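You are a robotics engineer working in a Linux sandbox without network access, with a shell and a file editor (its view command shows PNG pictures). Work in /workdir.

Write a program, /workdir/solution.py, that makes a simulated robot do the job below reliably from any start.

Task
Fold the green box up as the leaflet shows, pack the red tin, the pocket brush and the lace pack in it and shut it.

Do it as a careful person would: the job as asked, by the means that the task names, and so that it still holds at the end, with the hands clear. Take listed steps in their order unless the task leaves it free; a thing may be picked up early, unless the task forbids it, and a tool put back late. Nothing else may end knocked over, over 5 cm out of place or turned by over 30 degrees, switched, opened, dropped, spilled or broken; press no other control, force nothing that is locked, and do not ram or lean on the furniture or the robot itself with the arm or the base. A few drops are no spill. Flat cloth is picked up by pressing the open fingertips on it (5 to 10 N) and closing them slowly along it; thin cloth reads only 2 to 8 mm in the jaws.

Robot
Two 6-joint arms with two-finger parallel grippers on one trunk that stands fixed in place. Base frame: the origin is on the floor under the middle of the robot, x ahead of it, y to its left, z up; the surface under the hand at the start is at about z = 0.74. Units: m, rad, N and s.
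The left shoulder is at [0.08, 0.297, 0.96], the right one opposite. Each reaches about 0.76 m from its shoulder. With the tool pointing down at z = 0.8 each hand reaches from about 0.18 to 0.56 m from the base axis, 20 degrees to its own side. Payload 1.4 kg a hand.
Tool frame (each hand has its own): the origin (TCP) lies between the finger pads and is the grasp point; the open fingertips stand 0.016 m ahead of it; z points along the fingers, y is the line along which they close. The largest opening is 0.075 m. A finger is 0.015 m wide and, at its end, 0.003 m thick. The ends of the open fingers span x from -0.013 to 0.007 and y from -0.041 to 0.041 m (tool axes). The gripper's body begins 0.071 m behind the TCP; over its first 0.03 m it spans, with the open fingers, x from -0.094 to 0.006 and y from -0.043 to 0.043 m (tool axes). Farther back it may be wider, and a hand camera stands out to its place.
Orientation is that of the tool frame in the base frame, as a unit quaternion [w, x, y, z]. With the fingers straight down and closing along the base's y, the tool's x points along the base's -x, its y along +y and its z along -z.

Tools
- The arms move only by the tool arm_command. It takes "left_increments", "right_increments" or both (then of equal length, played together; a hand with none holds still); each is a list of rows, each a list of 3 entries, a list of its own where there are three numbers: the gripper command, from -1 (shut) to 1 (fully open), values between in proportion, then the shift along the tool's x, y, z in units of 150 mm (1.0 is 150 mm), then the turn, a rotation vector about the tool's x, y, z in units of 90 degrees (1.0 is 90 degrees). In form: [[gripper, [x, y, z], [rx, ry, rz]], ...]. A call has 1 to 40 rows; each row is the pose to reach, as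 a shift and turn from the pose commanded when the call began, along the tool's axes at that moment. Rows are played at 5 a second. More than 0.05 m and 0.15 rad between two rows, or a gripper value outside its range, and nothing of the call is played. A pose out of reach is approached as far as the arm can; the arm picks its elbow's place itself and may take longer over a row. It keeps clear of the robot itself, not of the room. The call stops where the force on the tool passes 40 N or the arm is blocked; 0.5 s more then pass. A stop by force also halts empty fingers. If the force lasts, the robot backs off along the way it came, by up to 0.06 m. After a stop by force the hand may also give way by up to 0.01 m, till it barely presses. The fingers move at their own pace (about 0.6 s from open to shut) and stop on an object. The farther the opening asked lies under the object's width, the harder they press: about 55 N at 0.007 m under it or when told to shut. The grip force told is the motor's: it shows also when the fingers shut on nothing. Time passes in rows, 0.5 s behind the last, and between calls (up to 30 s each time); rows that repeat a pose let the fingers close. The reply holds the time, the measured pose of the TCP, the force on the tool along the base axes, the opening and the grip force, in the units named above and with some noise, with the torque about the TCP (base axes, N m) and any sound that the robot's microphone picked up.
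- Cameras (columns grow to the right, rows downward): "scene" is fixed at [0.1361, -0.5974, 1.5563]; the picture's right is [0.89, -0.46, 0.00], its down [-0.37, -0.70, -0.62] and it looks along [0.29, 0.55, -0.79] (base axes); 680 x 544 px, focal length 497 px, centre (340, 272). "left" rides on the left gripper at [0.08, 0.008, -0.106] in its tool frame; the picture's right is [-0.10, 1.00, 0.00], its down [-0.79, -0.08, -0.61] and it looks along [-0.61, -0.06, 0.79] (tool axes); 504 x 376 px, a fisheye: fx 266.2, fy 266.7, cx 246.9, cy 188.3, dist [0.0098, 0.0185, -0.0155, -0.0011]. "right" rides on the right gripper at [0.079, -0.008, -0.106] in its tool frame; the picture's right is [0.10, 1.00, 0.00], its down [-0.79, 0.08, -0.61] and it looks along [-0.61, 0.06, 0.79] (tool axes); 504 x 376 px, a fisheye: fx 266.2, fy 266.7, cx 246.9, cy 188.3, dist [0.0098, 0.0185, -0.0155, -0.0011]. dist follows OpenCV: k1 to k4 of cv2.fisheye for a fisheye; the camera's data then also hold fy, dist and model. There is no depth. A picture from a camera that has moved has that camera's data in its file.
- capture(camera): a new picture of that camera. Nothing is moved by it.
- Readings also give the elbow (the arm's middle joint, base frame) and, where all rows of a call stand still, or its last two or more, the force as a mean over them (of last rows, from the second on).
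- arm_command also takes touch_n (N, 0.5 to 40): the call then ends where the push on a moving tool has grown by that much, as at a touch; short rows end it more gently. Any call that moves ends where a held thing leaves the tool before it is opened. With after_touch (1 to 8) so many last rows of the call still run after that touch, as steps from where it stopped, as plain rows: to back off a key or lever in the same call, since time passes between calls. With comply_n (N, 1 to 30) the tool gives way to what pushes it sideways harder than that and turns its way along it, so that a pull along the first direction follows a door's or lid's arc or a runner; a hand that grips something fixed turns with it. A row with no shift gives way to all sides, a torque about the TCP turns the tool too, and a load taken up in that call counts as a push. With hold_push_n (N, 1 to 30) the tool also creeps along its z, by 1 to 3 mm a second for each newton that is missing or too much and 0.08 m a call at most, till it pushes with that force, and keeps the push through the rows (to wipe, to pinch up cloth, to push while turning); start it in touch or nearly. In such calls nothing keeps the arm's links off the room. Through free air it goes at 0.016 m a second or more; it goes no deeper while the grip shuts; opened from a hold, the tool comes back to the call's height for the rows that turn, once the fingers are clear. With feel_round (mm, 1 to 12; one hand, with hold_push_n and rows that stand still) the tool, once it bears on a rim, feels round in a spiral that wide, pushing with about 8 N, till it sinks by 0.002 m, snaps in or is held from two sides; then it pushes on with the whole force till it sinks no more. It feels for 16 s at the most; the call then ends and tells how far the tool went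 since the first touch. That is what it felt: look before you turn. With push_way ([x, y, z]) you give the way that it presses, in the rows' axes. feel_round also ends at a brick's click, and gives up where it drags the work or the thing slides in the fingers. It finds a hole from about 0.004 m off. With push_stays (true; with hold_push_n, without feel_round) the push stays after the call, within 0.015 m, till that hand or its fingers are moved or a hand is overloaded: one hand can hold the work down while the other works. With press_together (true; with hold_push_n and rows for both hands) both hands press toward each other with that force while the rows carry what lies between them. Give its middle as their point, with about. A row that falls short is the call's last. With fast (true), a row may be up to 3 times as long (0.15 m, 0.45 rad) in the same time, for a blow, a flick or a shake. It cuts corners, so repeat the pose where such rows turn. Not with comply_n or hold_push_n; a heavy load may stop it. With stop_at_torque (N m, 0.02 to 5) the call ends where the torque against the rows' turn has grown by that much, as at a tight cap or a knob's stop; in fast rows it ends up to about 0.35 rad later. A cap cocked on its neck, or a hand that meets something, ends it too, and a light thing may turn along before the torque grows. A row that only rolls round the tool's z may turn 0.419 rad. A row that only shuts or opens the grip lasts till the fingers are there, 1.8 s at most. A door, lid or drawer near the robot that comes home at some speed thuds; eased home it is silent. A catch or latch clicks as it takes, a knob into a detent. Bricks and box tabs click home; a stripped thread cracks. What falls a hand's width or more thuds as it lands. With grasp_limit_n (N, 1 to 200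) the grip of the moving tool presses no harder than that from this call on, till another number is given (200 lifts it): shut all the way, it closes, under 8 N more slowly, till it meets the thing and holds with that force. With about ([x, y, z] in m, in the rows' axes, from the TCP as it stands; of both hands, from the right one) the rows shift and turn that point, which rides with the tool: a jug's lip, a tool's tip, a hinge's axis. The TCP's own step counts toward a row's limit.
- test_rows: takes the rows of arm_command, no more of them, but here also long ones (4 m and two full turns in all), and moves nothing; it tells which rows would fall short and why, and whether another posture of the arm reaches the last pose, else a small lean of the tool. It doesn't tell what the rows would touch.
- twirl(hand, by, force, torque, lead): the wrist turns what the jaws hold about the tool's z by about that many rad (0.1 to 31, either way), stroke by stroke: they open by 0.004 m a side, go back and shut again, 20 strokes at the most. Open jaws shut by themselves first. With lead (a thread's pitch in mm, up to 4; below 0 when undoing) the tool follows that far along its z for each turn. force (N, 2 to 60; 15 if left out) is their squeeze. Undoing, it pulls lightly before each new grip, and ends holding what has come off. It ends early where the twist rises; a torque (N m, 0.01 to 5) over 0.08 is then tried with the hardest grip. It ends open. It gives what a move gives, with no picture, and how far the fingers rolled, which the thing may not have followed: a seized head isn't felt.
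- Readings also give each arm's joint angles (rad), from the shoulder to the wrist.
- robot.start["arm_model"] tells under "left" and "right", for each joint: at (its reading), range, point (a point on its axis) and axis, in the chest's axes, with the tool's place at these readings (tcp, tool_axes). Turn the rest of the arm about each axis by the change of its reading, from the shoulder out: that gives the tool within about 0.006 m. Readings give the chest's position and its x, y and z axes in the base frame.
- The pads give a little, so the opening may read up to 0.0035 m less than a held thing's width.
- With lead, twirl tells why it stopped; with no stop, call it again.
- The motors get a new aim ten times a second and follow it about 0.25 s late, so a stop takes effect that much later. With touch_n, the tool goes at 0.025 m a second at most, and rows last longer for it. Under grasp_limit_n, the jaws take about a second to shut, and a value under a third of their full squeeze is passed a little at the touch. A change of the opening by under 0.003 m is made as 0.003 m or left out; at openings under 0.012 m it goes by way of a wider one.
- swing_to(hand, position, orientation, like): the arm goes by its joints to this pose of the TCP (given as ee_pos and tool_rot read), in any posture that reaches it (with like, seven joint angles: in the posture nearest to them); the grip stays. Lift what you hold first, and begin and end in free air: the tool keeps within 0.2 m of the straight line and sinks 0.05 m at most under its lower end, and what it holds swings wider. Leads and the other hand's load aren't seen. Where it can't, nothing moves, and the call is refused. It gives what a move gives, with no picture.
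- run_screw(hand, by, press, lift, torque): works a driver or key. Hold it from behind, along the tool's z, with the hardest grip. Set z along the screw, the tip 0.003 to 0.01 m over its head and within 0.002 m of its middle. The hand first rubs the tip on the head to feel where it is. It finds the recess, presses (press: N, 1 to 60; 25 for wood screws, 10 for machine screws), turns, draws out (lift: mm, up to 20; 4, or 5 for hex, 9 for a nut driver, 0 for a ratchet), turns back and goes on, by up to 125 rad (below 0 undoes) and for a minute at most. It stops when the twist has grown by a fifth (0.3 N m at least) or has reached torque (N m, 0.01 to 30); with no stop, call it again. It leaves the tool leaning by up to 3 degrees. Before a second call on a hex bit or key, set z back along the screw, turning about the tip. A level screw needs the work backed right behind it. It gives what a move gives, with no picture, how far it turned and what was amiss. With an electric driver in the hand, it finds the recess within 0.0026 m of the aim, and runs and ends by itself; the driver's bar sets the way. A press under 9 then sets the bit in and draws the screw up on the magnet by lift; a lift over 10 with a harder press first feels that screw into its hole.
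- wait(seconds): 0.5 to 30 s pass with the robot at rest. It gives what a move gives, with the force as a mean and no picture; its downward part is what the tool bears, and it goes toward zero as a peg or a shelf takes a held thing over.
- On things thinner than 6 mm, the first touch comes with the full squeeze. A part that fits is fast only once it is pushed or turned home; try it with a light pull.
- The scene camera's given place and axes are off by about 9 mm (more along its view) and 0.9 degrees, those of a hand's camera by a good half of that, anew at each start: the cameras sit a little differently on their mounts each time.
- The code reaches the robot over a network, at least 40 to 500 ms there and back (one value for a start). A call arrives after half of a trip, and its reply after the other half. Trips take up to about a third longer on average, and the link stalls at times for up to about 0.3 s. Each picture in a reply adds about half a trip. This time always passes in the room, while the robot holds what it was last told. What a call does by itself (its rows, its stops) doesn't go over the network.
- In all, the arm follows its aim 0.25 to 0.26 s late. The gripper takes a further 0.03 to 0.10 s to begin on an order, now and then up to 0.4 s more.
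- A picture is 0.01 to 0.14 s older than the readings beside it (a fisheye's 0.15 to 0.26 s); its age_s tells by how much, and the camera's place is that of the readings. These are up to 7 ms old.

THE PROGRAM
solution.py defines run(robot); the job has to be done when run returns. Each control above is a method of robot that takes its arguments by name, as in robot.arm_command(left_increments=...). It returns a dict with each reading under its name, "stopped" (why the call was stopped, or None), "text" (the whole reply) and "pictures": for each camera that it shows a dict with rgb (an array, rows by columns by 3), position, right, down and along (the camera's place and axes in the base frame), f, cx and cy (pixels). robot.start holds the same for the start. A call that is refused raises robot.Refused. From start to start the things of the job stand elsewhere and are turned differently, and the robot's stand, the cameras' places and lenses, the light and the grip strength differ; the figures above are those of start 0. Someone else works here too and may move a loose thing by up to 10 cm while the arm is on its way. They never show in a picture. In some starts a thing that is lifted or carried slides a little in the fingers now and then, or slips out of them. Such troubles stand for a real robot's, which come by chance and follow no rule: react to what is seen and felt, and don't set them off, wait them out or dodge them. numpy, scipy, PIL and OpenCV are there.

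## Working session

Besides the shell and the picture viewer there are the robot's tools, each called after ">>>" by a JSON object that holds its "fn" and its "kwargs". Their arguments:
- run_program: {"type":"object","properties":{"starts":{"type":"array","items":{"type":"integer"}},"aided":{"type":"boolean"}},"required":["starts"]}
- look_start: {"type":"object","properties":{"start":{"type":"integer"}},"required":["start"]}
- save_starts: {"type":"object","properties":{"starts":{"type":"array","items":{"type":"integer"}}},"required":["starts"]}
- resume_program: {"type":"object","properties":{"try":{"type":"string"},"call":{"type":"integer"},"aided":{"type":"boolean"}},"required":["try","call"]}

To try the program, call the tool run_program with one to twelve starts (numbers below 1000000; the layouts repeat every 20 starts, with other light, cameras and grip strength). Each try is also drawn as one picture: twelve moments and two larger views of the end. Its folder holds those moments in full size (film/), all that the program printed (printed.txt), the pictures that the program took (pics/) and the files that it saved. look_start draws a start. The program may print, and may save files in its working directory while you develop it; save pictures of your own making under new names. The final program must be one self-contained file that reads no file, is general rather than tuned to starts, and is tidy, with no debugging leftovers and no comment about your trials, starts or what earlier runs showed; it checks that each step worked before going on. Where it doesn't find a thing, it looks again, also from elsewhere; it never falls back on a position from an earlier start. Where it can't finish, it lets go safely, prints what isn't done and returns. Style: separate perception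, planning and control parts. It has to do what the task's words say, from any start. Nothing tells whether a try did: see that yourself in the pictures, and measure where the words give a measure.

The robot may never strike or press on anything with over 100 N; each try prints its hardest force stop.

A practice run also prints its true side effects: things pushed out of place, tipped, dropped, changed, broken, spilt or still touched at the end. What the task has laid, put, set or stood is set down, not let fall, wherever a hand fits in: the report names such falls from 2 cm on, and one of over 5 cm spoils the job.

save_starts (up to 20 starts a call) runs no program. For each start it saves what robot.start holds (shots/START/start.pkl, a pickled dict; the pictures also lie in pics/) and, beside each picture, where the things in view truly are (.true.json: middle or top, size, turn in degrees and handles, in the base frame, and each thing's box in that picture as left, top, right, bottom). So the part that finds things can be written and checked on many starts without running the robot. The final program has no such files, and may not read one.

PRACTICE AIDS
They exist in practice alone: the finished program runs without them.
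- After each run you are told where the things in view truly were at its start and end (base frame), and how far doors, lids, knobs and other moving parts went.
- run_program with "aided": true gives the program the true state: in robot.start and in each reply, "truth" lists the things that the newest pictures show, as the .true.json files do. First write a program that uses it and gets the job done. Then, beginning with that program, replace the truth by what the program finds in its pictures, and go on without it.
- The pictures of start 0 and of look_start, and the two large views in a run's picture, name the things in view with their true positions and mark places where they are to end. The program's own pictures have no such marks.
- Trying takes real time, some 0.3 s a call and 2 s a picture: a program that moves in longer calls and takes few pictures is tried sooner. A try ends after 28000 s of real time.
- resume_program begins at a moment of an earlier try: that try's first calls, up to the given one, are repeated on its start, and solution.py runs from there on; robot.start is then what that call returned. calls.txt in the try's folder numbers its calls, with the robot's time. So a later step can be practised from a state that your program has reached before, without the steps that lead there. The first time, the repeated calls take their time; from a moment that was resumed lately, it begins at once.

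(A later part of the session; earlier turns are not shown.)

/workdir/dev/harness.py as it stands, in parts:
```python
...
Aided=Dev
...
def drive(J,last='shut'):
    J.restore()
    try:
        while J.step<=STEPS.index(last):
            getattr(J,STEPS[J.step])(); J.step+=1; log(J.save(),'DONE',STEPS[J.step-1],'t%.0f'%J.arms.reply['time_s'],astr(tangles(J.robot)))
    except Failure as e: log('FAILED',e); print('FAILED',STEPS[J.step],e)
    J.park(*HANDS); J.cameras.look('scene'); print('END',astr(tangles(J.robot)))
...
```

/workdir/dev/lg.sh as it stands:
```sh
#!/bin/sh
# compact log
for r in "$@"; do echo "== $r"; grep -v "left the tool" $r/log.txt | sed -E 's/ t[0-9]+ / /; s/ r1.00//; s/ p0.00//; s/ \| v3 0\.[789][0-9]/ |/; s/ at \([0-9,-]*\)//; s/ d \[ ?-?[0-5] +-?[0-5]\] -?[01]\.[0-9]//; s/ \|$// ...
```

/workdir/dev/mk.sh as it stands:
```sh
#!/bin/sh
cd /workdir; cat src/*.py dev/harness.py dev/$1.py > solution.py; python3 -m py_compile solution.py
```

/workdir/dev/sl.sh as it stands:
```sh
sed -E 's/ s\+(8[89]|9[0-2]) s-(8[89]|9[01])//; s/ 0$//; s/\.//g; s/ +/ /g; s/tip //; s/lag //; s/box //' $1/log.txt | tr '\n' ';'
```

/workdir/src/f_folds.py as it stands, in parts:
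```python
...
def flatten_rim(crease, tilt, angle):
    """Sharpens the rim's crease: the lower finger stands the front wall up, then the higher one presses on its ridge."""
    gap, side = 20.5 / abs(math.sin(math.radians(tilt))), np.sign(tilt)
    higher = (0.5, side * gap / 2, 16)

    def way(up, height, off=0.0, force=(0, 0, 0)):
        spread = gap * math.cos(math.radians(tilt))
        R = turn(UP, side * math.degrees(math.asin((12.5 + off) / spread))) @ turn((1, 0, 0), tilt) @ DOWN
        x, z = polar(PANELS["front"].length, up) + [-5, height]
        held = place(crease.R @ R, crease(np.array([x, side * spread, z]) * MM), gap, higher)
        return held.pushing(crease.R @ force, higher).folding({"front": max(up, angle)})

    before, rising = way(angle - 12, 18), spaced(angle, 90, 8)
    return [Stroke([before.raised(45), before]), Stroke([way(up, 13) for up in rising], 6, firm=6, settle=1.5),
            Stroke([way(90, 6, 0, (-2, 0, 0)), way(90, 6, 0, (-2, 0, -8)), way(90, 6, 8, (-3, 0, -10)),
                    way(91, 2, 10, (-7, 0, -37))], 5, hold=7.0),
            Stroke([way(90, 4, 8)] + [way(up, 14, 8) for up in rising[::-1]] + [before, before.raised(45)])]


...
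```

```bash
cd /workdir && cat src/g_actions.py && sh dev/mk.sh r8
```

```text
# =============================================================================
# Planning: the options for each step
# =============================================================================

SIDES = [("side", 1), ("side", -1)]
WINGS = [("wing", 1), ("wing", -1)]
FRONT_EARS = [("front ear", 1), ("front ear", -1)]
BACK_EARS = [("back ear", 1), ("back ear", -1)]
FRONT = ["front", "rim", "inner"] + FRONT_EARS
LID = ["back", "lid", "flap"] + WINGS
SPINS = (0, 90, 180, 270)
EASY_REACH = 0.535


def both(*values):
    return [sign * value for value in values for sign in ((1, -1) if value else (1,))]


def handles(box):
    """The walls by which the box can be slid about."""
    return [name for name in SIDES if box.angles[name] > 55]


def stances(box, name, spins, tilts, alongs, per_degree=1 / 150):
    creases = {along: box.crease(name, along) for along in alongs}
    return [(abs(tilt) * per_degree + abs(along) / 400, Stance(creases[along], spin, tilt))
            for spin, tilt, along in itertools.product(spins, tilts, alongs)]


def presses(box, spots, leans, tilts, spins, force, drag=0.0, hold=0.0):
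    """Options for pressing on a spot of the box, the hand leaning over to its front; earlier values are preferred."""
    def make(spot, lean, tilt, spin):
        R = box.pose.R @ turn((1, 0, 0), lean) @ turn((0, 1, 0), tilt) @ axes_zy(-UP, (1, 0, 0)) @ turn(UP, spin)
        return pin(R, box.at(*spot), force, box.way(0, 1, 0) * drag, hold)

    return [Option(k / 40 + j / 20 + abs(tilt) / 200, make, spot, lean, tilt, spin)
            for (k, spot), (j, lean), tilt, spin in itertools.product(enumerate(spots), enumerate(leans), tilts, spins)]


def pry_action(box, name):
    return Action("pry", [Option(penalty + (50 - lean) / 33, pry, stance, PANELS[name].length, box.angles[name], lean)
                          for penalty, stance in stances(box, name, (0, 180), both(0, 7, 15), both(0, 20), 1 / 18)
                          for lean in (50, 42, 35)], family(name), {name: 21})


def swing_action(box, name, tops):
    return Action("swing", [Option(penalty + (tops[0] - top) / 120, raise_and_swing, stance, PANELS[name].length,
                                   box.angles[name], top, outcome={name: KEEP * top + 2})
                            for penalty, stance in stances(box, name, (0, 180), both(0, 20, 35), both(0, 25))
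                            for top in tops], family(name))


def press_action(box, name):
    return Action("press", [Option(penalty, press_over, stance, PANELS[name].length, box.angles[name], 150)
                            for penalty, stance in stances(box, name, (90, -90), both(0, 20), both(0, 20))],
                  family(name), dict.fromkeys(family(name), -18) | {name: 90})


def fold_over_action(box, name):
    length, angle = PANELS[name].length, box.angles[name]
    return Action("fold", [Option(penalty + (38 - lean) / 50, fold_over, stance, length, angle, 158, lean)
                           for penalty, stance in stances(box, name, (0, 180), both(0, 15), both(0, 20))
                           for lean in (38, 32)], family(name), {name: 93})


def crease_action(box, name):
    """The next stage in creasing a panel that lies on the table. The card keeps only part of each fold."""
    angle = box.angles[name]
    if angle < 14:
        return pry_action(box, name)
    if name in SIDES:
        tops = (140,) if handles(box) else (140, 130, 120, 112)
        return swing_action(box, name, tops) if angle < 77 else press_action(box, name)
    if name in WINGS:
        return swing_action(box, name, (128, 120)) if angle < 60 else fold_over_action(box, name)
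    return swing_action(box, name, (125,))


def ear_action(box, name):
    angle, up = box.angles[name], np.sign(box.crease(name).R[2, 1])
    on_rim = box.angles["front"] >= HOOKED
    spots = [(x, -78, 62) for x in both(0, 50)] if on_rim else [(0, -180, 3), (60, -185, 3), (-60, -185, 3)]
    pins = Pins(presses(box, spots, (25, 45), both(0, 25), SPINS, 7)
                + presses(box, [(0, 180, 3), (0, 250, 3)], (-25, -45), both(0, 25), SPINS, 7), FRONT + ["lid"])
    grips = [(tilt, Stance(box.crease(name, up * 8), spin, tilt - up * 90)) for spin in (0, 180) for tilt in both(0, 10, 20)]
    return Action("ear", [Option(abs(tilt) / 150 + (152 - top) / 30, roll_ear, stance, angle, top, pins=pins,
                                 outcome={name: KEEP * top + 2})
                          for tilt, stance in grips if ear_radius(stance) < 46 for top in (152, 146, 138)],
                  [name, PANELS[name].parent])


def square_action(box, name):
    return Action("square", [Option(penalty, square, stance, box.angles[name])
                             for penalty, stance in stances(box, name, (0, 180), both(0, 20, 35), both(0, 25))],
                  [name], {name: 90})


def front_pins(box, during=slice(None)):
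    return Pins(presses(box, [(0, 30, 3), (0, 18, 3)], (-25, -18, -32), both(0, 20), (90, 270), 11), ["base"], during=during)


def roll_action(box):
    pins = front_pins(box, slice(1, -3))
    return Action("roll", [Option(penalty, roll_over, stance, box.angles["front"], box.angles["inner"], pins=pins)
                           for penalty, stance in stances(box, "front", (0, 180), both(0, 12, 25, 35), (0,))],
                  FRONT, dict.fromkeys(FRONT, 90))


def flatten_action(box):
    pins = front_pins(box)
    return Action("flatten", [Option(abs(tilt) / 150 - 0.13, flatten_rim, box.crease("front"), tilt, box.angles["front"], pins=pins)
                              for tilt in both(20, 28)], FRONT, {"rim": 52})


def seat_action(box, force):
    spots = [(x, -76, 65) for x in both(0, 30)]
    return Action("seat", presses(box, spots, (-10, -20, 0), both(0, 20, 35), SPINS, force), FRONT)


def base_pins(box, folds):
    return Pins(presses(box, [(0, y, 3) for y in (5, -10, 20)], (25, 32, 18), both(0, 15), SPINS, 12),
                ["base"], folds)


def lift_action(box):
    pins = base_pins(box, {"back": 55})
    return Action("lift", [Option((50 - top) / 40 + abs(tilt) / 150 + abs(along) / 400, lift_lid, box, along, spin, tilt, top,
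                                  pins=pins)
                           for top, spin, tilt, along in itertools.product((50, 42), (0, 180), both(0, 15, 30), both(0, 25))],
                  LID, {"back": 18})


def raise_action(box):
    back, lid = box.angles["back"], box.angles["lid"]
    pins = {top: base_pins(box, {"back": top, "lid": lid + 12}) for top in (89, 82, 75)}
    return Action("raise", [Option(penalty + (89 - top) / 40, raise_back, stance, back, lid, top, pins=pins[top])
                            for penalty, stance in stances(box, "back", (0, 180), both(0, 15, 30), (0,))
                            for top in pins], LID, {"back": 42})


def shut_action(box, slips=0):
    if box.angles["back"] + box.angles["lid"] > 162:
        spots = [(x, -50, 65) for x in both(0, 25)]
        return Action("press shut", presses(box, spots, both(0, 15), both(0, 20), SPINS, 15, hold=5.0), LID,
                      dict.fromkeys(LID, 90))
    rim = min(2 * slips - 71, -67)
    pins = {side: Pins(presses(box, [(side * x, rim, 63) for x in (35, 48)], (70, 64, 76), both(0, 20), (90, 270), 16, 3),
                       FRONT, {"back": 90, "lid": 55}, slice(2, 5)) for side in (1, -1)}
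    return Action("shut", [Option(abs(tilt) / 150 + abs(along) / 200, shut, Stance(box.crease("back", along), spin, tilt),
                                  *(box.angles[name] for name in LID[:3]), pins=pins[np.sign(along)])
                           for spin, tilt, along in itertools.product((0, 180), both(0, 10, 20, 28), both(25, 40))],
                  LID + FRONT, dict.fromkeys(LID + BACK_EARS, 90))


def drag_action(box, goal):
    shift = goal @ box.pose.inverse()
    walls = [(name, box.angles[name]) for name in handles(box)]
    outward = 24 if box.angles["front"] >= HOOKED else 12
    return Action("drag", [Option(penalty + abs(90 + lean - angle) / 150, carry, stance, angle, lean, shift)
                           for name, angle in walls for lean in both(0, 18) if -outward < 90 + lean - angle < 36
                           for penalty, stance in stances(box, name, (0, 180), both(0, 20, 35), both(0, 25))], SIDES)


def item_yaws(name):
    return range(0, 360, 30 if name == "red tin" else 180)


def pick_action(name, item):
    def make(yaw, tilt, lean):
        spun = Slab(item.pose @ Pose(R=turn(UP, yaw)), 2 * item.half)
        return pick(spun, spun.pose.R @ turn((1, 0, 0), lean) @ turn((0, 1, 0), tilt) @ DOWN)

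    return Action("pick", [Option(abs(tilt) / 150 + abs(lean) / 50, make, yaw, tilt, lean)
                           for yaw, tilt, lean in itertools.product(item_yaws(name), both(0, 12, 24, 34), both(0, 8))],
                  [name, "board"])


def rake_action(slabs, name, least=0.0):
    """Draws an item into easy reach, or by `least` if it is there already, as far as the other goods leave room."""
    item, hand = slabs[name], nearer_hand(slabs[name].pose.p)
    inward = (ARM_BASE[hand] - item.pose.p) * [1, 1, 0]
    way = item.pose.R[:, 1] * np.sign(item.pose.R[:, 1] @ inward)
    way = way if way @ unit(inward) > 0.6 and name != "red tin" else unit(inward)
    room = [slabs[each].distance(item.pose.p + way * item.half[1]) - 6 * MM for each in GOODS if each != name and each in slabs]
    distance = min([max(np.linalg.norm(inward) - EASY_REACH, least), *room])
    return Action("rake", [Option(tilt / 150 + abs(spin) / 900, rake, item, way, distance, tilt, spin)
                           for tilt, spin in itertools.product((10, 20, 28, 36, 44, 52), both(0, 90)) if distance > 18 * MM],
                  [name, "board"], hands=[hand])


def put_action(box, name, hand, grip):
    """`grip` is the item's pose in the tool's frame. The flat goods lie on the robot's side of the box, the tin beyond."""
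    near, size = -np.sign(box.pose.R[0, 0]), GOODS[name]
    x, y = {"red tin": (-44, 8), "pocket brush": (30, 35), "lace pack": (28, -21)}[name]

    def make(yaw, dx, dy, lean):
        tipped = turn((1, 0, 0), lean)
        lift = CARD + size[2] / 2 + size[1] / 2 * abs(tipped[2, 1])
        pose = box.pose @ Pose(((x + dx) * near * MM, (y + dy) * MM, lift), turn(UP, yaw) @ tipped)
        return put(pose @ grip.inverse(), size[1])

    shifts = [(0, 0), (0, -16), (0, 16)] if name == "red tin" else [(0, 0), (-4, 3)]
    return Action("put", [Option(math.hypot(*shift) / 200 + abs(lean) / 60, make, yaw, *shift, lean)
                          for yaw, shift, lean in itertools.product(item_yaws(name), shifts, both(0, 8, 15))],
                  ["base", name], hands=[hand])


def plan_transfer(planner, name, least):
    """The worth of the best pair of a pick and a put for an item, the plan for that pick, and the grip that it gives."""
    item, best = planner.slabs[name], (least, None, None)
    action = pick_action(name, item)
    for option, hand in itertools.product(sorted(action.options, key=lambda option: option.penalty), HANDS):
        taking = planner.plan(Action("pick", [option], action.touched, hands=[hand]), max(best[0] + option.penalty, 0.15))
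        if taking:
            grip = taking.strokes[1].ways[0].pose.inverse() @ item.pose
            setting = planner.plan(put_action(planner.box, name, hand, grip), max(best[0], 0.05))
            if setting and setting.worth > best[0]:
                best = (min(taking.worth, setting.worth), taking, grip)
    return best
```

>>> {"fn": "resume_program", "kwargs": {"try": "078_start57", "call": 425, "aided": true}}

```text
start 57: the program ran to its end; ended at 1124 s after 123 calls; force stops 0; side effects: none; picture: runs/085_start57/film.png
truly, at the start (base frame, m): green box middle [0.404, -0.183, 0.741], turned 153.0 degrees; red tin middle [0.671, 0.175, 0.757], turned 103.0 degrees; green box inside top [0.404, -0.185, 0.743], turned 153.0 degrees; pocket brush middle [0.588, 0.155, 0.758], turned 103.0 degrees; lace pack middle [0.51, 0.137, 0.756], turned 103.0 degrees; green box right side middle [0.297, -0.127, 0.741], turned to -0.0 degrees (shut 90.0, open 0.0); green box right back ear middle [0.248, -0.223, 0.741], turned to 0.0 degrees (shut 90.0, open 0.0); green box right front ear middle [0.347, -0.032, 0.741], turned to -0.0 degrees (shut 90.0, open 0.0); green box back wall middle [0.353, -0.281, 0.741], turned to -0.0 degrees (shut 90.0, open 0.0); green box front wall middle [0.455, -0.085, 0.741], turned to -0.0 degrees (shut 90.0, open 0.0); green box right lid wing middle [0.206, -0.328, 0.741], turned to 0.0 degrees (shut 90.0, open 0.0); green box wall top middle [0.47, -0.056, 0.741], turned to -0.0 degrees (shut 90.0, open 0.0); green box lid middle [0.304, -0.375, 0.741], turned to -0.0 degrees (shut 90.0, open 0.0); green box inner wall middle [0.485, -0.028, 0.741], turned to -0.0 degrees (shut 90.0, open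 0.0); green box left side middle [0.511, -0.239, 0.741], turned to -0.0 degrees (shut 90.0, open 0.0); green box left back ear middle [0.462, -0.334, 0.741], turned to 0.0 degrees (shut 90.0, open 0.0)
truly, at the end (base frame, m): green box middle [0.35, -0.072, 0.742], turned 179.0 degrees; red tin middle [0.671, 0.175, 0.757], turned 103.0 degrees; green box inside top [0.35, -0.074, 0.743], turned 179.0 degrees; pocket brush middle [0.588, 0.155, 0.758], turned 103.0 degrees; lace pack middle [0.51, 0.137, 0.756], turned 103.0 degrees; green box wall top middle [0.351, 0.006, 0.8], turned to 80.6 degrees (shut 90.0, open 0.0); green box right back ear middle [0.287, -0.151, 0.77], turned to 87.7 degrees (shut 90.0, open 0.0); green box inner wall middle [0.351, 0.003, 0.772], turned to 98.6 degrees (shut 90.0, open 0.0); green box front wall middle [0.351, 0.01, 0.771], turned to 89.6 degrees (shut 90.0, open 0.0); green box right side middle [0.259, -0.071, 0.771], turned to 91.3 degrees (shut 90.0, open 0.0); green box back wall middle [0.348, -0.183, 0.742], turned to -0.0 degrees (shut 90.0, open 0.0); green box right front ear middle [0.289, 0.007, 0.77], turned to 89.6 degrees (shut 90.0, open 0.0); green box left front ear middle [0.412, 0.006, 0.77], turned to 89.6 degrees (shut 90.0, open 0.0); green box left back ear middle [0.41, -0.152, 0.77], turned to 88.9 degrees (shut 90.0, open 0.0); green box left side middle [0.441, -0.073, 0.771], turned to 91.0 degrees (shut 90.0, open 0.0); green box lid middle [0.347, -0.288, 0.741], turned to 0.0 degrees (shut 90.0, open 0.0)
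truly, parts that move: green box right side turns from 90 (shut) to 0 (open) degrees: -0 at the start, -0 to 91.6 on the way, 91.3 at the end; green box right back ear turns from 90 (shut) to 0 (open) degrees: 0 at the start, 0 to 87.9 on the way, 87.7 at the end; green box right front ear turns from 90 (shut) to 0 (open) degrees: -0 at the start, -0 to 96.7 on the way, 89.6 at the end; green box back wall turns from 90 (shut) to 0 (open) degrees: -0 at the start, -0.4 to 0.2 on the way, -0 at the end; green box front wall turns from 90 (shut) to 0 (open) degrees: -0 at the start, -0 to 90.7 on the way, 89.6 at the end; green box right lid wing turns from 90 (shut) to 0 (open) degrees: 0 at the start, 0 to 0.1 on the way, 0.1 at the end; green box wall top turns from 90 (shut) to 0 (open) degrees: -0 at the start, -0.2 to 97.5 on the way, 80.6 at the end; green box lid turns from 90 (shut) to 0 (open) degrees: -0 at the start, -0 to 0.1 on the way, 0 at the end
nearest ck /workdir/ck/985.1_0.210_0.451_0.992_0.369_-0.051_0.921.pkl
END fr90 ri81 in99 s+91 fe+90 be+88 s-91 fe-90 be-89 2
```

```bash
cd /workdir && sh dev/sl.sh runs/085_start57 | cut -c1-3500; echo; cat src/h_control.py
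```

```text
1 [133 2] [1 2] g0 e [0 0] F2 fr0 ri-0 in15 [0 0];2 [121 1] [1 1] g0 e [0 0] F2 fr0 ri-0 in15 [0 0];3 [115 15] [ 5 -6] g0 e [-0 -1] F3 fr3 ri3 in18 [0 0];4 [101 43] [ 5 -4] g0 e [-1 1] F4 fr11 ri9 in27 [0 0];5 [80 65] [ 4 -2] g0 e [-1 1] F4 fr20 ri13 in35 [0 0];6 [59 81] [1 0] g0 e [-2 1] F5 fr37 ri12 in34 [0 0];7 [38 92] [-3 2] g0 e [-2 1] F6 fr54 ri10 in30 [0 0];8 [ 20 101] [-4 6] g0 e [-2 1] F3 fr66 ri8 in28 [0 0];9 [ 6 101] [-3 4] g0 e [-2 -0] F3 fr74 ri8 in27 [0 0];10 [-7 99] [-1 1] g0 e [-2 -1] F2 fr83 ri7 in26 [0 0];11 [-21 97] [0 2] g0 e [-2 -1] F3 fr90 ri8 in26 [0 0];12 [90 29] [-2 2] g0 e [-2 -1] F1 fr49 ri1 in18 [0 0];13 [82 28] [2 0] g0 e [0 0] F2 fr49 ri1 in18 [0 0];14 [65 38] [ 1 -4] g0 e [-1 -0] F1 fr49 ri1 in18 [0 0];15 [46 50] [-1 -3] g10 e [-0 0] F2 fr54 ri1 in18 [0 0];16 [38 58] [ 2 -2] g16 e [0 1] F2 fr60 ri1 in18 [0 0];17 [27 65] [ 2 -1] g19 e [-0 2] F1 fr70 ri1 in18 [0 0];18 [14 71] [1 2] g22 e [-0 1] F4 fr80 ri1 in18 [0 0];19 [ 0 72] [1 2] g26 e [-1 1] F4 fr90 ri2 in18 [0 0];20 [-1 72] [3 3] g29 e [-1 0] F4 fr90 ri4 in18 [0 0];21 [-2 72] [4 5] g29 e [-2 -1] F6 fr90 ri6 in20 [0 0];22 [-4 72] [5 6] g31 e [-3 -3] F10 fr90 ri9 in24 [0 0];23 [-6 71] [4 8] g31 e [-5 -5] F16 fr91 ri14 in29 [0 0];24 [-12 67] [1 6] g34 e [-6 -7] F13 fr91 ri41 in30 [0 0];25 [-28 61] [-14 2] g34 e [-6 -9] F7 fr90 ri68 in32 [0 0];26 [-33 53] [-18 -3] g34 e [-5 -8] F6 fr90 ri76 in32 [0 0];27 [-30 53] [-16 -3] g34 e [-2 -6] F6 fr90 ri77 in31 [0 0];28 [-22 54] [-8 -2] g34 e [ 0 -4] F6 fr83 ri82 in31 [0 0];29 [-21 55] [-6 -1] g34 e [ 1 -3] F5 fr81 ri82 in30 [0 0];30 [-18 56] [-3 0] g34 e [ 2 -3] F3 fr79 ri81 in30 [0 0];31 [-15 58] [-0 2] g34 e [ 2 -2] F2 fr76 ri81 in29 [0 0];32 [-15 58] [-0 2] g34 e [ 2 -3] F5 fr76 ri81 in29 [0 0];33 [-17 57] [8 8] g34 e [ 2 -3] F9 fr76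 ri81 in30 [0 0];34 [-19 57] [ 9 12] g34 e [ 1 -6] F10 fr77 ri80 in31 [0 0];35 [-30 48] [3 9] g37 e [-1 -9] F10 fr84 ri79 in40 s+91 s-92 [0 0];36 [-31 44] [ 5 11] g37 e [ -1 -10] F15 fr90 ri91 in45 [0 0];37 [-36 18] [ -0 -13] g37 e [ -2 -10] F5 fr90 ri98 in49 [0 0];38 [-35 18] [ -0 -11] g37 e [-1 -7] F2 fr90 ri98 in49 [0 0];39 [-35 18] [-0 -8] g37 e [-1 -4] F3 fr90 ri98 in49 [0 0];40 [-32 18] [ 0 -7] g34 e [-0 -2] F0 fr90 ri98 in52 [0 0]; ! 515 arm_command stopped in row 1 (left hand): the held thing left the tool; the commanded pose is now the measured one;41 [-29 18] [ 1 -4] g32 e [-0 -0] F1 fr90 ri97 in55 [-1 -0];42 [-29 18] [ 1 -4] g32 e [-0 -0] F1 fr90 ri97 in55 [-1 -0]; ! 519 arm_command stopped in row 1 (left hand): the held thing left the tool; the commanded pose is now the measured one;43 [-27 18] [ 1 -3] g29 e [-0 1] F1 fr90 ri97 in58 [-1 -0];44 [-27 18] [ 1 -3] g29 e [-0 1] F1 fr90 ri97 in58 [-1 -0]; ! 523 arm_command stopped in row 1 (left hand): the held thing left the tool; the commanded pose is now the measured one;45 [-24 19] [ 1 -0] g27 e [-0 1] F2 fr89 ri97 in60 [-1 1];46 [-24 19] [ 1 -0] g27 e [-0 1] F2 fr89 ri97 in60 [-1 1];47 [-24 19] [-0 1] g27 e [-0 1] F3 fr89 ri97 in60 [-1 1]; ! 529 arm_command stopped in row 1 (left hand): the held thing left the tool; the commanded pose is now the measured one;48 [-22 20] [-1 2] g24 e [-0 1] F2 fr89 ri97 in64 [-1 2];49 [-22 20] [-1 2] g24 e [-0 1] F2 fr89 ri97 in64 [-1 2];50 [-16 20] [-2 2] g18 e [-0 1] F1 fr90 ri76 in93 [-1 2];51 [-10 19] [-2 1] g9 e [0 0] F18 fr90 ri72 in108 [-2 4];52 [-9 18] [-1 0] g9 e [0 0] F18 fr90 ri73 in107 [-2 4];53 [-9 18] [-2 1] g9 e [0 0] F17 fr90 ri76 in104 [-2 4];54 [-9 18] [-2 1] g10 e [0 0]

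# =============================================================================
# Control
# =============================================================================

class Arms:
    """Both arms, moved by true tool poses in the base frame."""

    def __init__(self, robot):
        self.robot, self.reply = robot, robot.start
        self.calibration = {hand: Calibration(hand) for hand in HANDS}
        self.commanded = {hand: self.read(hand) for hand in HANDS}
        self.way = {hand: Way(self.pose(hand), self.gap(hand)) for hand in HANDS}
        self.effort = {hand: np.zeros(3) for hand in HANDS}
        self.adrift, self.carrying, self.clicks = set(), dict.fromkeys(HANDS, False), 0

    def read(self, hand):
        return Pose.from_quaternion(self.reply[hand + "_ee_pos"], self.reply[hand + "_tool_rot"])

    def pose(self, hand):
        return self.calibration[hand].true(self.read(hand))

    def gap(self, hand):
        return self.reply[hand + "_finger_gap"]

    def lag(self, hand):
        """From where a hand's fingertips are to where they should be."""
        tip = np.array(TIP) * MM
        return self.way[hand].pose(tip) - self.pose(hand)(tip)

    def holding(self, hand):
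        return self.gap(hand) > 10 * MM

    def recalibrate(self, calibration):
        self.calibration = calibration
        for hand in HANDS:
            self.way[hand] = Way(calibration[hand].true(self.commanded[hand]), self.way[hand].opening)

    def command(self, hand, way, rounds=3):
        """The motor pose that holds a waypoint: the soft joints are wound up to give its wrench."""
        read = self.calibration[hand].read(way.pose, rounds)
        if not way.wrench.any():
            return read
        posture = Posture(hand, read)
        return posture.turned(read, posture.torques(way.wrench, read.p) / JOINT_STIFFNESS)

    def rows(self, hand, path):
        start = self.commanded[hand]
        return [[-1.0 if self.carrying[hand] else min(1.0, max(-1.0, 2 * way.opening / MAX_GAP - 1)),
                 (start.R.T @ (pose.p - start.p) / 0.15).tolist(),
                 (rotation_vector(start.R.T @ pose.R) / (math.pi / 2)).tolist()] for pose, way in path]

    def interpolate(self, hand, ways, speed):
        path = [(self.commanded[hand], self.way[hand])]
        for way in ways:
            begin = path[-1][1]
            changes = np.array([way.pose.minus(begin.pose), self.command(hand, way).minus(path[-1][0])])
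            count = max(1, math.ceil(np.linalg.norm(changes[:, :3], axis=1).max() / (speed * MM) - 1e-6),
                        math.ceil(np.linalg.norm(changes[:, 3:], axis=1).max() / min(0.135, speed / 100)))
            for share in np.arange(1, count + 1) / count:
                between = Way(begin.pose.towards(way.pose, share), begin.opening + (way.opening - begin.opening) * share,
                              begin.wrench + (way.wrench - begin.wrench) * share)
                path.append((self.command(hand, between), between))
        return path[1:]

    def move(self, ways, speed=42, **options):
        """Moves the hands through their waypoints together. Returns why it stopped, if it did."""
        paths = {hand: self.interpolate(hand, own, speed) for hand, own in ways.items()}
        count = max(map(len, paths.values()))
        paths = {hand: path + path[-1:] * (count - len(path)) for hand, path in paths.items()}
        for first in range(0, count, 40):
            part = {hand: path[first:first + 40] for hand, path in paths.items()}
            self.reply = self.robot.arm_command(
                **{hand + "_increments": self.rows(hand, path) for hand, path in part.items()}, **options)
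            stopped, text, idle = self.reply["stopped"], self.reply["text"], dict(self.way)
            self.clicks += "".join(re.findall(r"heard:.*", text)).count("click")
            short = re.search(r"hand out of reach.*?row (\d+).*", text)
            for hand, path in part.items():
                self.commanded[hand], self.way[hand] = path[int(short[1]) - 1 if short else -1]
            if stopped or short:
                self.adrift.update(HANDS)
            for hand in HANDS if stopped else ():
                self.commanded[hand], self.way[hand] = self.read(hand), Way(self.pose(hand), self.way[hand].opening)
            slipped = re.search(r"stopped in row (\d+).*left the tool", text)
            if slipped and not short:
                left = {hand: [way for _, way in path[first + int(slipped[1]) - 1:]] for hand, path in paths.items()}
                return self.move({hand: [way] for hand, way in idle.items() if way.wrench.any()} | left, speed, **options)
            if stopped or short:
                return stopped or short[0]
        return None

    def follow(self, hand, ways, speed, limit, settle=0.0, **options):
        """Moves a hand from waypoint to waypoint, adding the force (up to `limit`) that keeps its tips on the path."""
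        for count, way in enumerate(ways + ways[-1:] * (6 if settle else 0)):
            stopped = self.move({hand: [way.pushing(self.effort[hand])]}, speed, **options)
            if stopped:
                return stopped
            error = self.lag(hand)
            spent = np.linalg.norm(self.effort[hand]) > 0.99 * limit
            if count >= len(ways) - 1 and (np.linalg.norm(error) < settle * MM or spent):
                break
            effort = self.effort[hand] + 0.8 * Posture(hand, self.read(hand)).stiffness(way.pose(np.array(TIP) * MM)) @ error
            self.effort[hand] = effort * min(1.0, limit / np.linalg.norm(effort))
        return None

    def click_home(self, hand, ways, speed, **options):
        """Moves a hand from waypoint to waypoint until both tabs have clicked."""
        for way in ways:
            stopped = None if self.clicks >= 2 else self.move({hand: [way, way]}, speed, **options)
            if stopped:
                return stopped
        return None

    def let_go(self, hand):
        """Eases a hand off whatever it holds or presses."""
        here, self.carrying[hand] = Way(self.pose(hand), min(self.gap(hand) + 0.02, MAX_GAP)), False
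        self.move({hand: [here, here, here.backed(30), here.backed(40).raised(30)]}, 12, grasp_limit_n=200)

    def travel(self, hand, ways):
        """Moves a hand through free air, and makes sure of its commanded pose if that was in doubt."""
        stopped = self.move({hand: ways})
        pose = self.commanded[hand]
        if not stopped and (hand in self.adrift or np.linalg.norm(self.read(hand).p - pose.p) > 6 * MM):
            try:
                self.reply = self.robot.swing_to(hand=hand, position=pose.p.tolist(), orientation=pose.quaternion(),
                                                 like=list(self.reply[hand + "_joint angles"]))
                self.adrift.discard(hand)
            except self.robot.Refused:
                pass
        return stopped

    def wait(self, seconds):
        self.reply = self.robot.wait(seconds=seconds)

    def play(self, hand, strokes):
        """Plays strokes until one is stopped. Returns why, if one was."""
        for stroke in strokes:
            self.carrying[hand] = stroke.carrying
            if stroke.firm:
                stopped = self.follow(hand, stroke.ways, stroke.speed, stroke.firm, **stroke.options)
            elif stroke.until_click:
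                stopped = self.click_home(hand, stroke.ways, stroke.speed, **stroke.options)
            else:
                stopped, self.effort[hand] = self.move({hand: stroke.ways}, stroke.speed, **stroke.options), np.zeros(3)
            if stopped or np.linalg.norm(self.lag(hand)) > stroke.within * MM:
                if stroke.retreat:
                    self.move({hand: stroke.retreat}, 12)
                return stopped or "off its path"
            if stroke.hold:
                self.wait(stroke.hold)
        return None


class Cameras:
    """Takes pictures, with what is known of each camera's place and colour cast."""

    def __init__(self, arms):
        self.arms, self.tints, self.scene = arms, {}, None

    def view(self, name, picture):
        view, arms = View(picture, name, self.tints.get(name)), self.arms
        if name in HANDS:
            view.read = arms.read(name)
        self.place(view)
        view.block_slab(ROBOT_PLATE)
        for hand in HANDS:
            view.block(*arm_balls(hand, arms.pose(hand), arms.gap(hand)), own=hand == name)
        return view

    def learn_tints(self, views):
        """Settles each camera's colour cast as the median over some views."""
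        self.tints = {name: np.median([view.tint for view in views if view.name == name], axis=0)
                      for name in {view.name for view in views}}
        for view in views:
            view.balance(self.tints[view.name])

    def place(self, view):
        if view.name in HANDS:
            arm = self.arms.calibration[view.name]
            view.pose = arm.true(view.read) @ arm.mount(view.read.inverse() @ view.given)
        if self.scene:
            view.pose, view.doubt = (view.pose, (MM, 0.004)) if view.name in HANDS else (self.scene, (MM, 0.001))

    def look(self, name):
        if name in HANDS:
            self.arms.wait(0.5)
        return self.view(name, self.arms.robot.capture(camera=name)["pictures"][name])
```

```bash
cd /workdir && sh dev/mk.sh x1 && cat > dev/r9.py <<'EOF'
def run(robot): drive(Aided(robot),'roll_front')
EOF
sh dev/mk.sh r9
```

```text
(no output)
```

>>> {"fn": "resume_program", "kwargs": {"try": "084_start142", "call": 805, "aided": true}}

```text
start 142: the program ran to its end; ended at 1589 s after 24 calls; force stops 0; side effects: none; picture: runs/086_start142/film.png
truly, at the start (base frame, m): green box middle [0.414, -0.163, 0.741], turned 143.0 degrees; red tin middle [0.558, 0.245, 0.757], turned 114.0 degrees; green box inside top [0.413, -0.164, 0.743], turned 143.0 degrees; pocket brush middle [0.48, 0.21, 0.758], turned 114.0 degrees; lace pack middle [0.407, 0.178, 0.756], turned 114.0 degrees; green box right side middle [0.318, -0.09, 0.741], turned to -0.0 degrees (shut 90.0, open 0.0); green box right back ear middle [0.253, -0.175, 0.741], turned to 0.0 degrees (shut 90.0, open 0.0); green box right front ear middle [0.384, -0.004, 0.741], turned to -0.0 degrees (shut 90.0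, open 0.0); green box back wall middle [0.347, -0.251, 0.741], turned to -0.0 degrees (shut 90.0, open 0.0); green box front wall middle [0.481, -0.075, 0.741], turned to -0.0 degrees (shut 90.0, open 0.0); green box right lid wing middle [0.194, -0.271, 0.741], turned to 0.0 degrees (shut 90.0, open 0.0); green box wall top middle [0.501, -0.049, 0.741], turned to -0.0 degrees (shut 90.0, open 0.0); green box inner wall middle [0.52, -0.024, 0.741], turned to -0.0 degrees (shut 90.0, open 0.0); green box lid middle [0.283, -0.335, 0.741], turned to 0.0 degrees (shut 90.0, open 0.0); green box left side middle [0.51, -0.236, 0.741], turned to 0.0 degrees (shut 90.0, open 0.0); green box left back ear middle [0.444, -0.322, 0.741], turned to 0.0 degrees (shut 90.0, open 0.0)
truly, at the end (base frame, m): green box middle [0.375, -0.076, 0.742], turned 169.0 degrees; red tin middle [0.558, 0.245, 0.757], turned 114.0 degrees; green box inside top [0.375, -0.077, 0.743], turned 169.0 degrees; pocket brush middle [0.48, 0.21, 0.758], turned 114.0 degrees; lace pack middle [0.407, 0.178, 0.756], turned 114.0 degrees; green box lid flap middle [0.315, -0.387, 0.742], turned to 0.0 degrees (shut 90.0, open 0.0); green box right lid wing middle [0.226, -0.271, 0.742], turned to 0.1 degrees (shut 90.0, open 0.0); goods board middle [0.489, 0.214, 0.744], turned 114.0 degrees
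truly, parts that move: green box right side turns from 90 (shut) to 0 (open) degrees: -0 at the start, -0 to 91.4 on the way, 89.8 at the end; green box right back ear turns from 90 (shut) to 0 (open) degrees: 0 at the start, 0 to 87.5 on the way, 87.4 at the end; green box right front ear turns from 90 (shut) to 0 (open) degrees: -0 at the start, -0 to 90 on the way, 89.6 at the end; green box back wall turns from 90 (shut) to 0 (open) degrees: -0 at the start, -0.7 to 3.2 on the way, -0 at the end; green box front wall turns from 90 (shut) to 0 (open) degrees: -0 at the start, -0 to 90.5 on the way, 89.6 at the end; green box right lid wing turns from 90 (shut) to 0 (open) degrees: 0 at the start, 0 to 0.1 on the way, 0.1 at the end; green box wall top turns from 90 (shut) to 0 (open) degrees: -0 at the start, -0 to 82.4 on the way, 82.4 at the end; green box inner wall turns from 90 (shut) to 0 (open) degrees: -0 at the start, -0 to 113.5 on the way, 96.8 at the end
nearest ck /workdir/ck/1540.4_0.223_0.467_0.990_0.403_0.017_0.926.pkl
END fr90 ri82 in97 s+90 fe+90 be+87 s-90 fe-90 be-88
```

```bash
cd /workdir && sh dev/lg.sh runs/086_start142; grep -i -n "click" runs/086_start142/calls.txt | tail; sh dev/sl.sh runs/084_start142 | cut -c1-2500
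```

```text
== runs/086_start142
  ! 810 heard: click, click;826 o65 seat r#0: ri96 TRUE ri82 | v5 0.92;827 DONE roll_front fr90 ri82 in97 s+90 fe+90 be+87 s-90 fe-90 be-88;
1 [40 58] [-1 3] g44 e [0 0] F1 fr52 ri36 in71 [-1 -1];2 [34 60] [2 1] g44 e [0 0] F1 fr52 ri36 in71 [-1 -1];3 [29 63] [ 3 -0] g44 e [-0 -1] F2 fr53 ri36 in71 [-1 -1];4 [21 66] [ 2 -1] g44 e [-1 -1] F4 fr62 ri36 in71 [-1 -1];5 [14 69] [ 2 -0] g44 e [-1 -1] F2 fr69 ri36 in71 [-1 -1];6 [ 6 71] [1 0] g44 e [-1 -1] F3 fr78 ri36 in71 [-1 -1];7 [-0 71] [3 0] g44 e [-2 -1] F2 fr84 ri36 in71 [-1 -1];8 [-1 71] [ 2 -0] g44 e [-2 -2] F3 fr85 ri36 in71 [-1 -1];9 [-2 71] [1 0] g44 e [-2 -2] F2 fr85 ri36 in71 [-1 -1]; ! 690 arm_command stopped in row 18 (left hand): the arm was blocked (hand on something outside); the commanded pose is now the measured one;10 [-15 69] [0 0] g44 e [-2 -2] F2 fr57 ri48 in68 [-5 28]; stopped left stopped in row 18 (left hand): the arm w [0 0 0];11 [ -1 103] [ 3 -26] g64 e [0 0] F1 fr49 ri48 in71 [ 1 28];712 t1373 o56 flatten l r092 p006#3 pin ~1 ~1: fr49 in73 | v5 082 at (340,-168,163) d [ 1 28] -05;729 t1406 o58 drag l r100 p021#19 ~1: s+90 | v3 089 at (358,-123,166) d [-2 8] -08;745 t1429 o60 drag l r100 p000#15 ~1: | v3 088 at (366,-88,169) d [2 9] -14;805 t1540 o63 roll l r083 p008#2 pin ~2 ~1: fr89 ri94 in90 fe+90 fe-90 TRUE ri74 in105 | v5 091 at (368,-79,168) d [ 1 -9] -03;
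```

```bash
cd /workdir && sed -i 's/way(91, 2, 10, (-7, 0, -37))\], 5, hold=7.0)/way(91, 2, 10, (-5, 0, -34))], 4, hold=7.0)/' src/f_folds.py && grep -n "34))\]" src/f_folds.py && sh dev/mk.sh r7
```

```text
202:                    way(91, 2, 10, (-5, 0, -34))], 4, hold=7.0),
```

>>> {"fn": "resume_program", "kwargs": {"try": "081_start142", "call": 662, "aided": true}}

```text
start 142: the program ran to its end; ended at 1540 s after 143 calls; force stops 0; side effects: none; picture: runs/087_start142/film.png
truly, at the start (base frame, m): green box middle [0.414, -0.163, 0.741], turned 143.0 degrees; red tin middle [0.558, 0.245, 0.757], turned 114.0 degrees; green box inside top [0.413, -0.164, 0.743], turned 143.0 degrees; pocket brush middle [0.48, 0.21, 0.758], turned 114.0 degrees; lace pack middle [0.407, 0.178, 0.756], turned 114.0 degrees; green box right side middle [0.318, -0.09, 0.741], turned to -0.0 degrees (shut 90.0, open 0.0); green box right back ear middle [0.253, -0.175, 0.741], turned to 0.0 degrees (shut 90.0, open 0.0); green box right front ear middle [0.384, -0.004, 0.741], turned to -0.0 degrees (shut 90.0, open 0.0); green box back wall middle [0.347, -0.251, 0.741], turned to -0.0 degrees (shut 90.0, open 0.0); green box front wall middle [0.481, -0.075, 0.741], turned to -0.0 degrees (shut 90.0, open 0.0); green box right lid wing middle [0.194, -0.271, 0.741], turned to 0.0 degrees (shut 90.0, open 0.0); green box wall top middle [0.501, -0.049, 0.741], turned to -0.0 degrees (shut 90.0, open 0.0); green box inner wall middle [0.52, -0.024, 0.741], turned to -0.0 degrees (shut 90.0, open 0.0); green box lid middle [0.283, -0.335, 0.741], turned to 0.0 degrees (shut 90.0, open 0.0); green box left side middle [0.51, -0.236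, 0.741], turned to 0.0 degrees (shut 90.0, open 0.0); green box left back ear middle [0.444, -0.322, 0.741], turned to 0.0 degrees (shut 90.0, open 0.0)
truly, at the end (base frame, m): green box middle [0.377, -0.076, 0.742], turned 169.0 degrees; red tin middle [0.558, 0.245, 0.757], turned 114.0 degrees; green box inside top [0.377, -0.078, 0.743], turned 169.0 degrees; pocket brush middle [0.48, 0.21, 0.758], turned 114.0 degrees; lace pack middle [0.407, 0.178, 0.756], turned 114.0 degrees; green box wall top middle [0.393, 0.001, 0.801], turned to 73.6 degrees (shut 90.0, open 0.0); green box inner wall middle [0.392, -0.003, 0.773], turned to 105.4 degrees (shut 90.0, open 0.0); green box front wall middle [0.393, 0.004, 0.771], turned to 89.8 degrees (shut 90.0, open 0.0); green box left side middle [0.467, -0.094, 0.771], turned to 89.8 degrees (shut 90.0, open 0.0); green box right side middle [0.287, -0.058, 0.771], turned to 89.5 degrees (shut 90.0, open 0.0); green box left back ear middle [0.423, -0.166, 0.771], turned to 88.4 degrees (shut 90.0, open 0.0); green box right back ear middle [0.301, -0.142, 0.771], turned to 87.4 degrees (shut 90.0, open 0.0); green box back wall middle [0.356, -0.185, 0.741], turned to -0.0 degrees (shut 90.0, open 0.0); goods board middle [0.489, 0.214, 0.744], turned 114.0 degrees; green box lid middle [0.335, -0.288, 0.741], turned to -0.0 degrees (shut 90.0, open 0.0); leaflet middle [0.695, -0.193, 0.873], turned -99.0 degrees
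truly, parts that move: green box right side turns from 90 (shut) to 0 (open) degrees: -0 at the start, -0 to 91.4 on the way, 89.5 at the end; green box right back ear turns from 90 (shut) to 0 (open) degrees: 0 at the start, 0 to 87.5 on the way, 87.4 at the end; green box right front ear turns from 90 (shut) to 0 (open) degrees: -0 at the start, -0 to 90.5 on the way, 89.6 at the end; green box back wall turns from 90 (shut) to 0 (open) degrees: -0 at the start, -0.3 to 2.9 on the way, -0 at the end; green box front wall turns from 90 (shut) to 0 (open) degrees: -0 at the start, -0 to 90.5 on the way, 89.8 at the end; green box right lid wing turns from 90 (shut) to 0 (open) degrees: 0 at the start, 0 to 0.1 on the way, 0.1 at the end; green box wall top turns from 90 (shut) to 0 (open) degrees: -0 at the start, -0 to 77.3 on the way, 73.6 at the end; green box inner wall turns from 90 (shut) to 0 (open) degrees: -0 at the start, -0 to 113.7 on the way, 105.4 at the end
fr47 ri47 in71 s+91 fe+89 be+88 s-90 fe-87 be-88
END fr90 ri74 in105 s+90 fe+90 be+87 s-90 fe-90 be-88 0
```

```bash
cd /workdir && sh dev/sl.sh runs/087_start142 | cut -c500-1600; sh dev/mk.sh x1
```

```text
0 arm_command stopped in row 28 (left hand): the arm was blocked (hand on something outside); the commanded pose is now the measured one;10 [-15 68] [0 0] g44 e [-2 -2] F3 fr56 ri47 in69 [-5 27]; stopped left stopped in row 28 (left hand): the arm w [0 0 0];11 [ -1 104] [ 3 -26] g64 e [0 0] F1 fr47 ri47 in71 [ 4 27];712 t1375 o56 flatten l r100 p006#3 pin ~1 ~0: fr48 in72 | v5 084 at (337,-167,164) d [ 4 27] 03;729 t1408 o58 drag l r100 p021#19 ~1: | v3 088 at (356,-121,166) d [-1 6] -10;745 t1431 o60 drag l r100 p000#15 ~1: | v3 089 at (368,-85,169) d [1 6] -11;805 t1540 o63 roll l r082 p008#2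 pin ~2 ~1: fr89 ri94 in90 fe+90 fe-90 TRUE ri74 in105 | v5 090 at (370,-79,168) d [-1 -6] -09;
```

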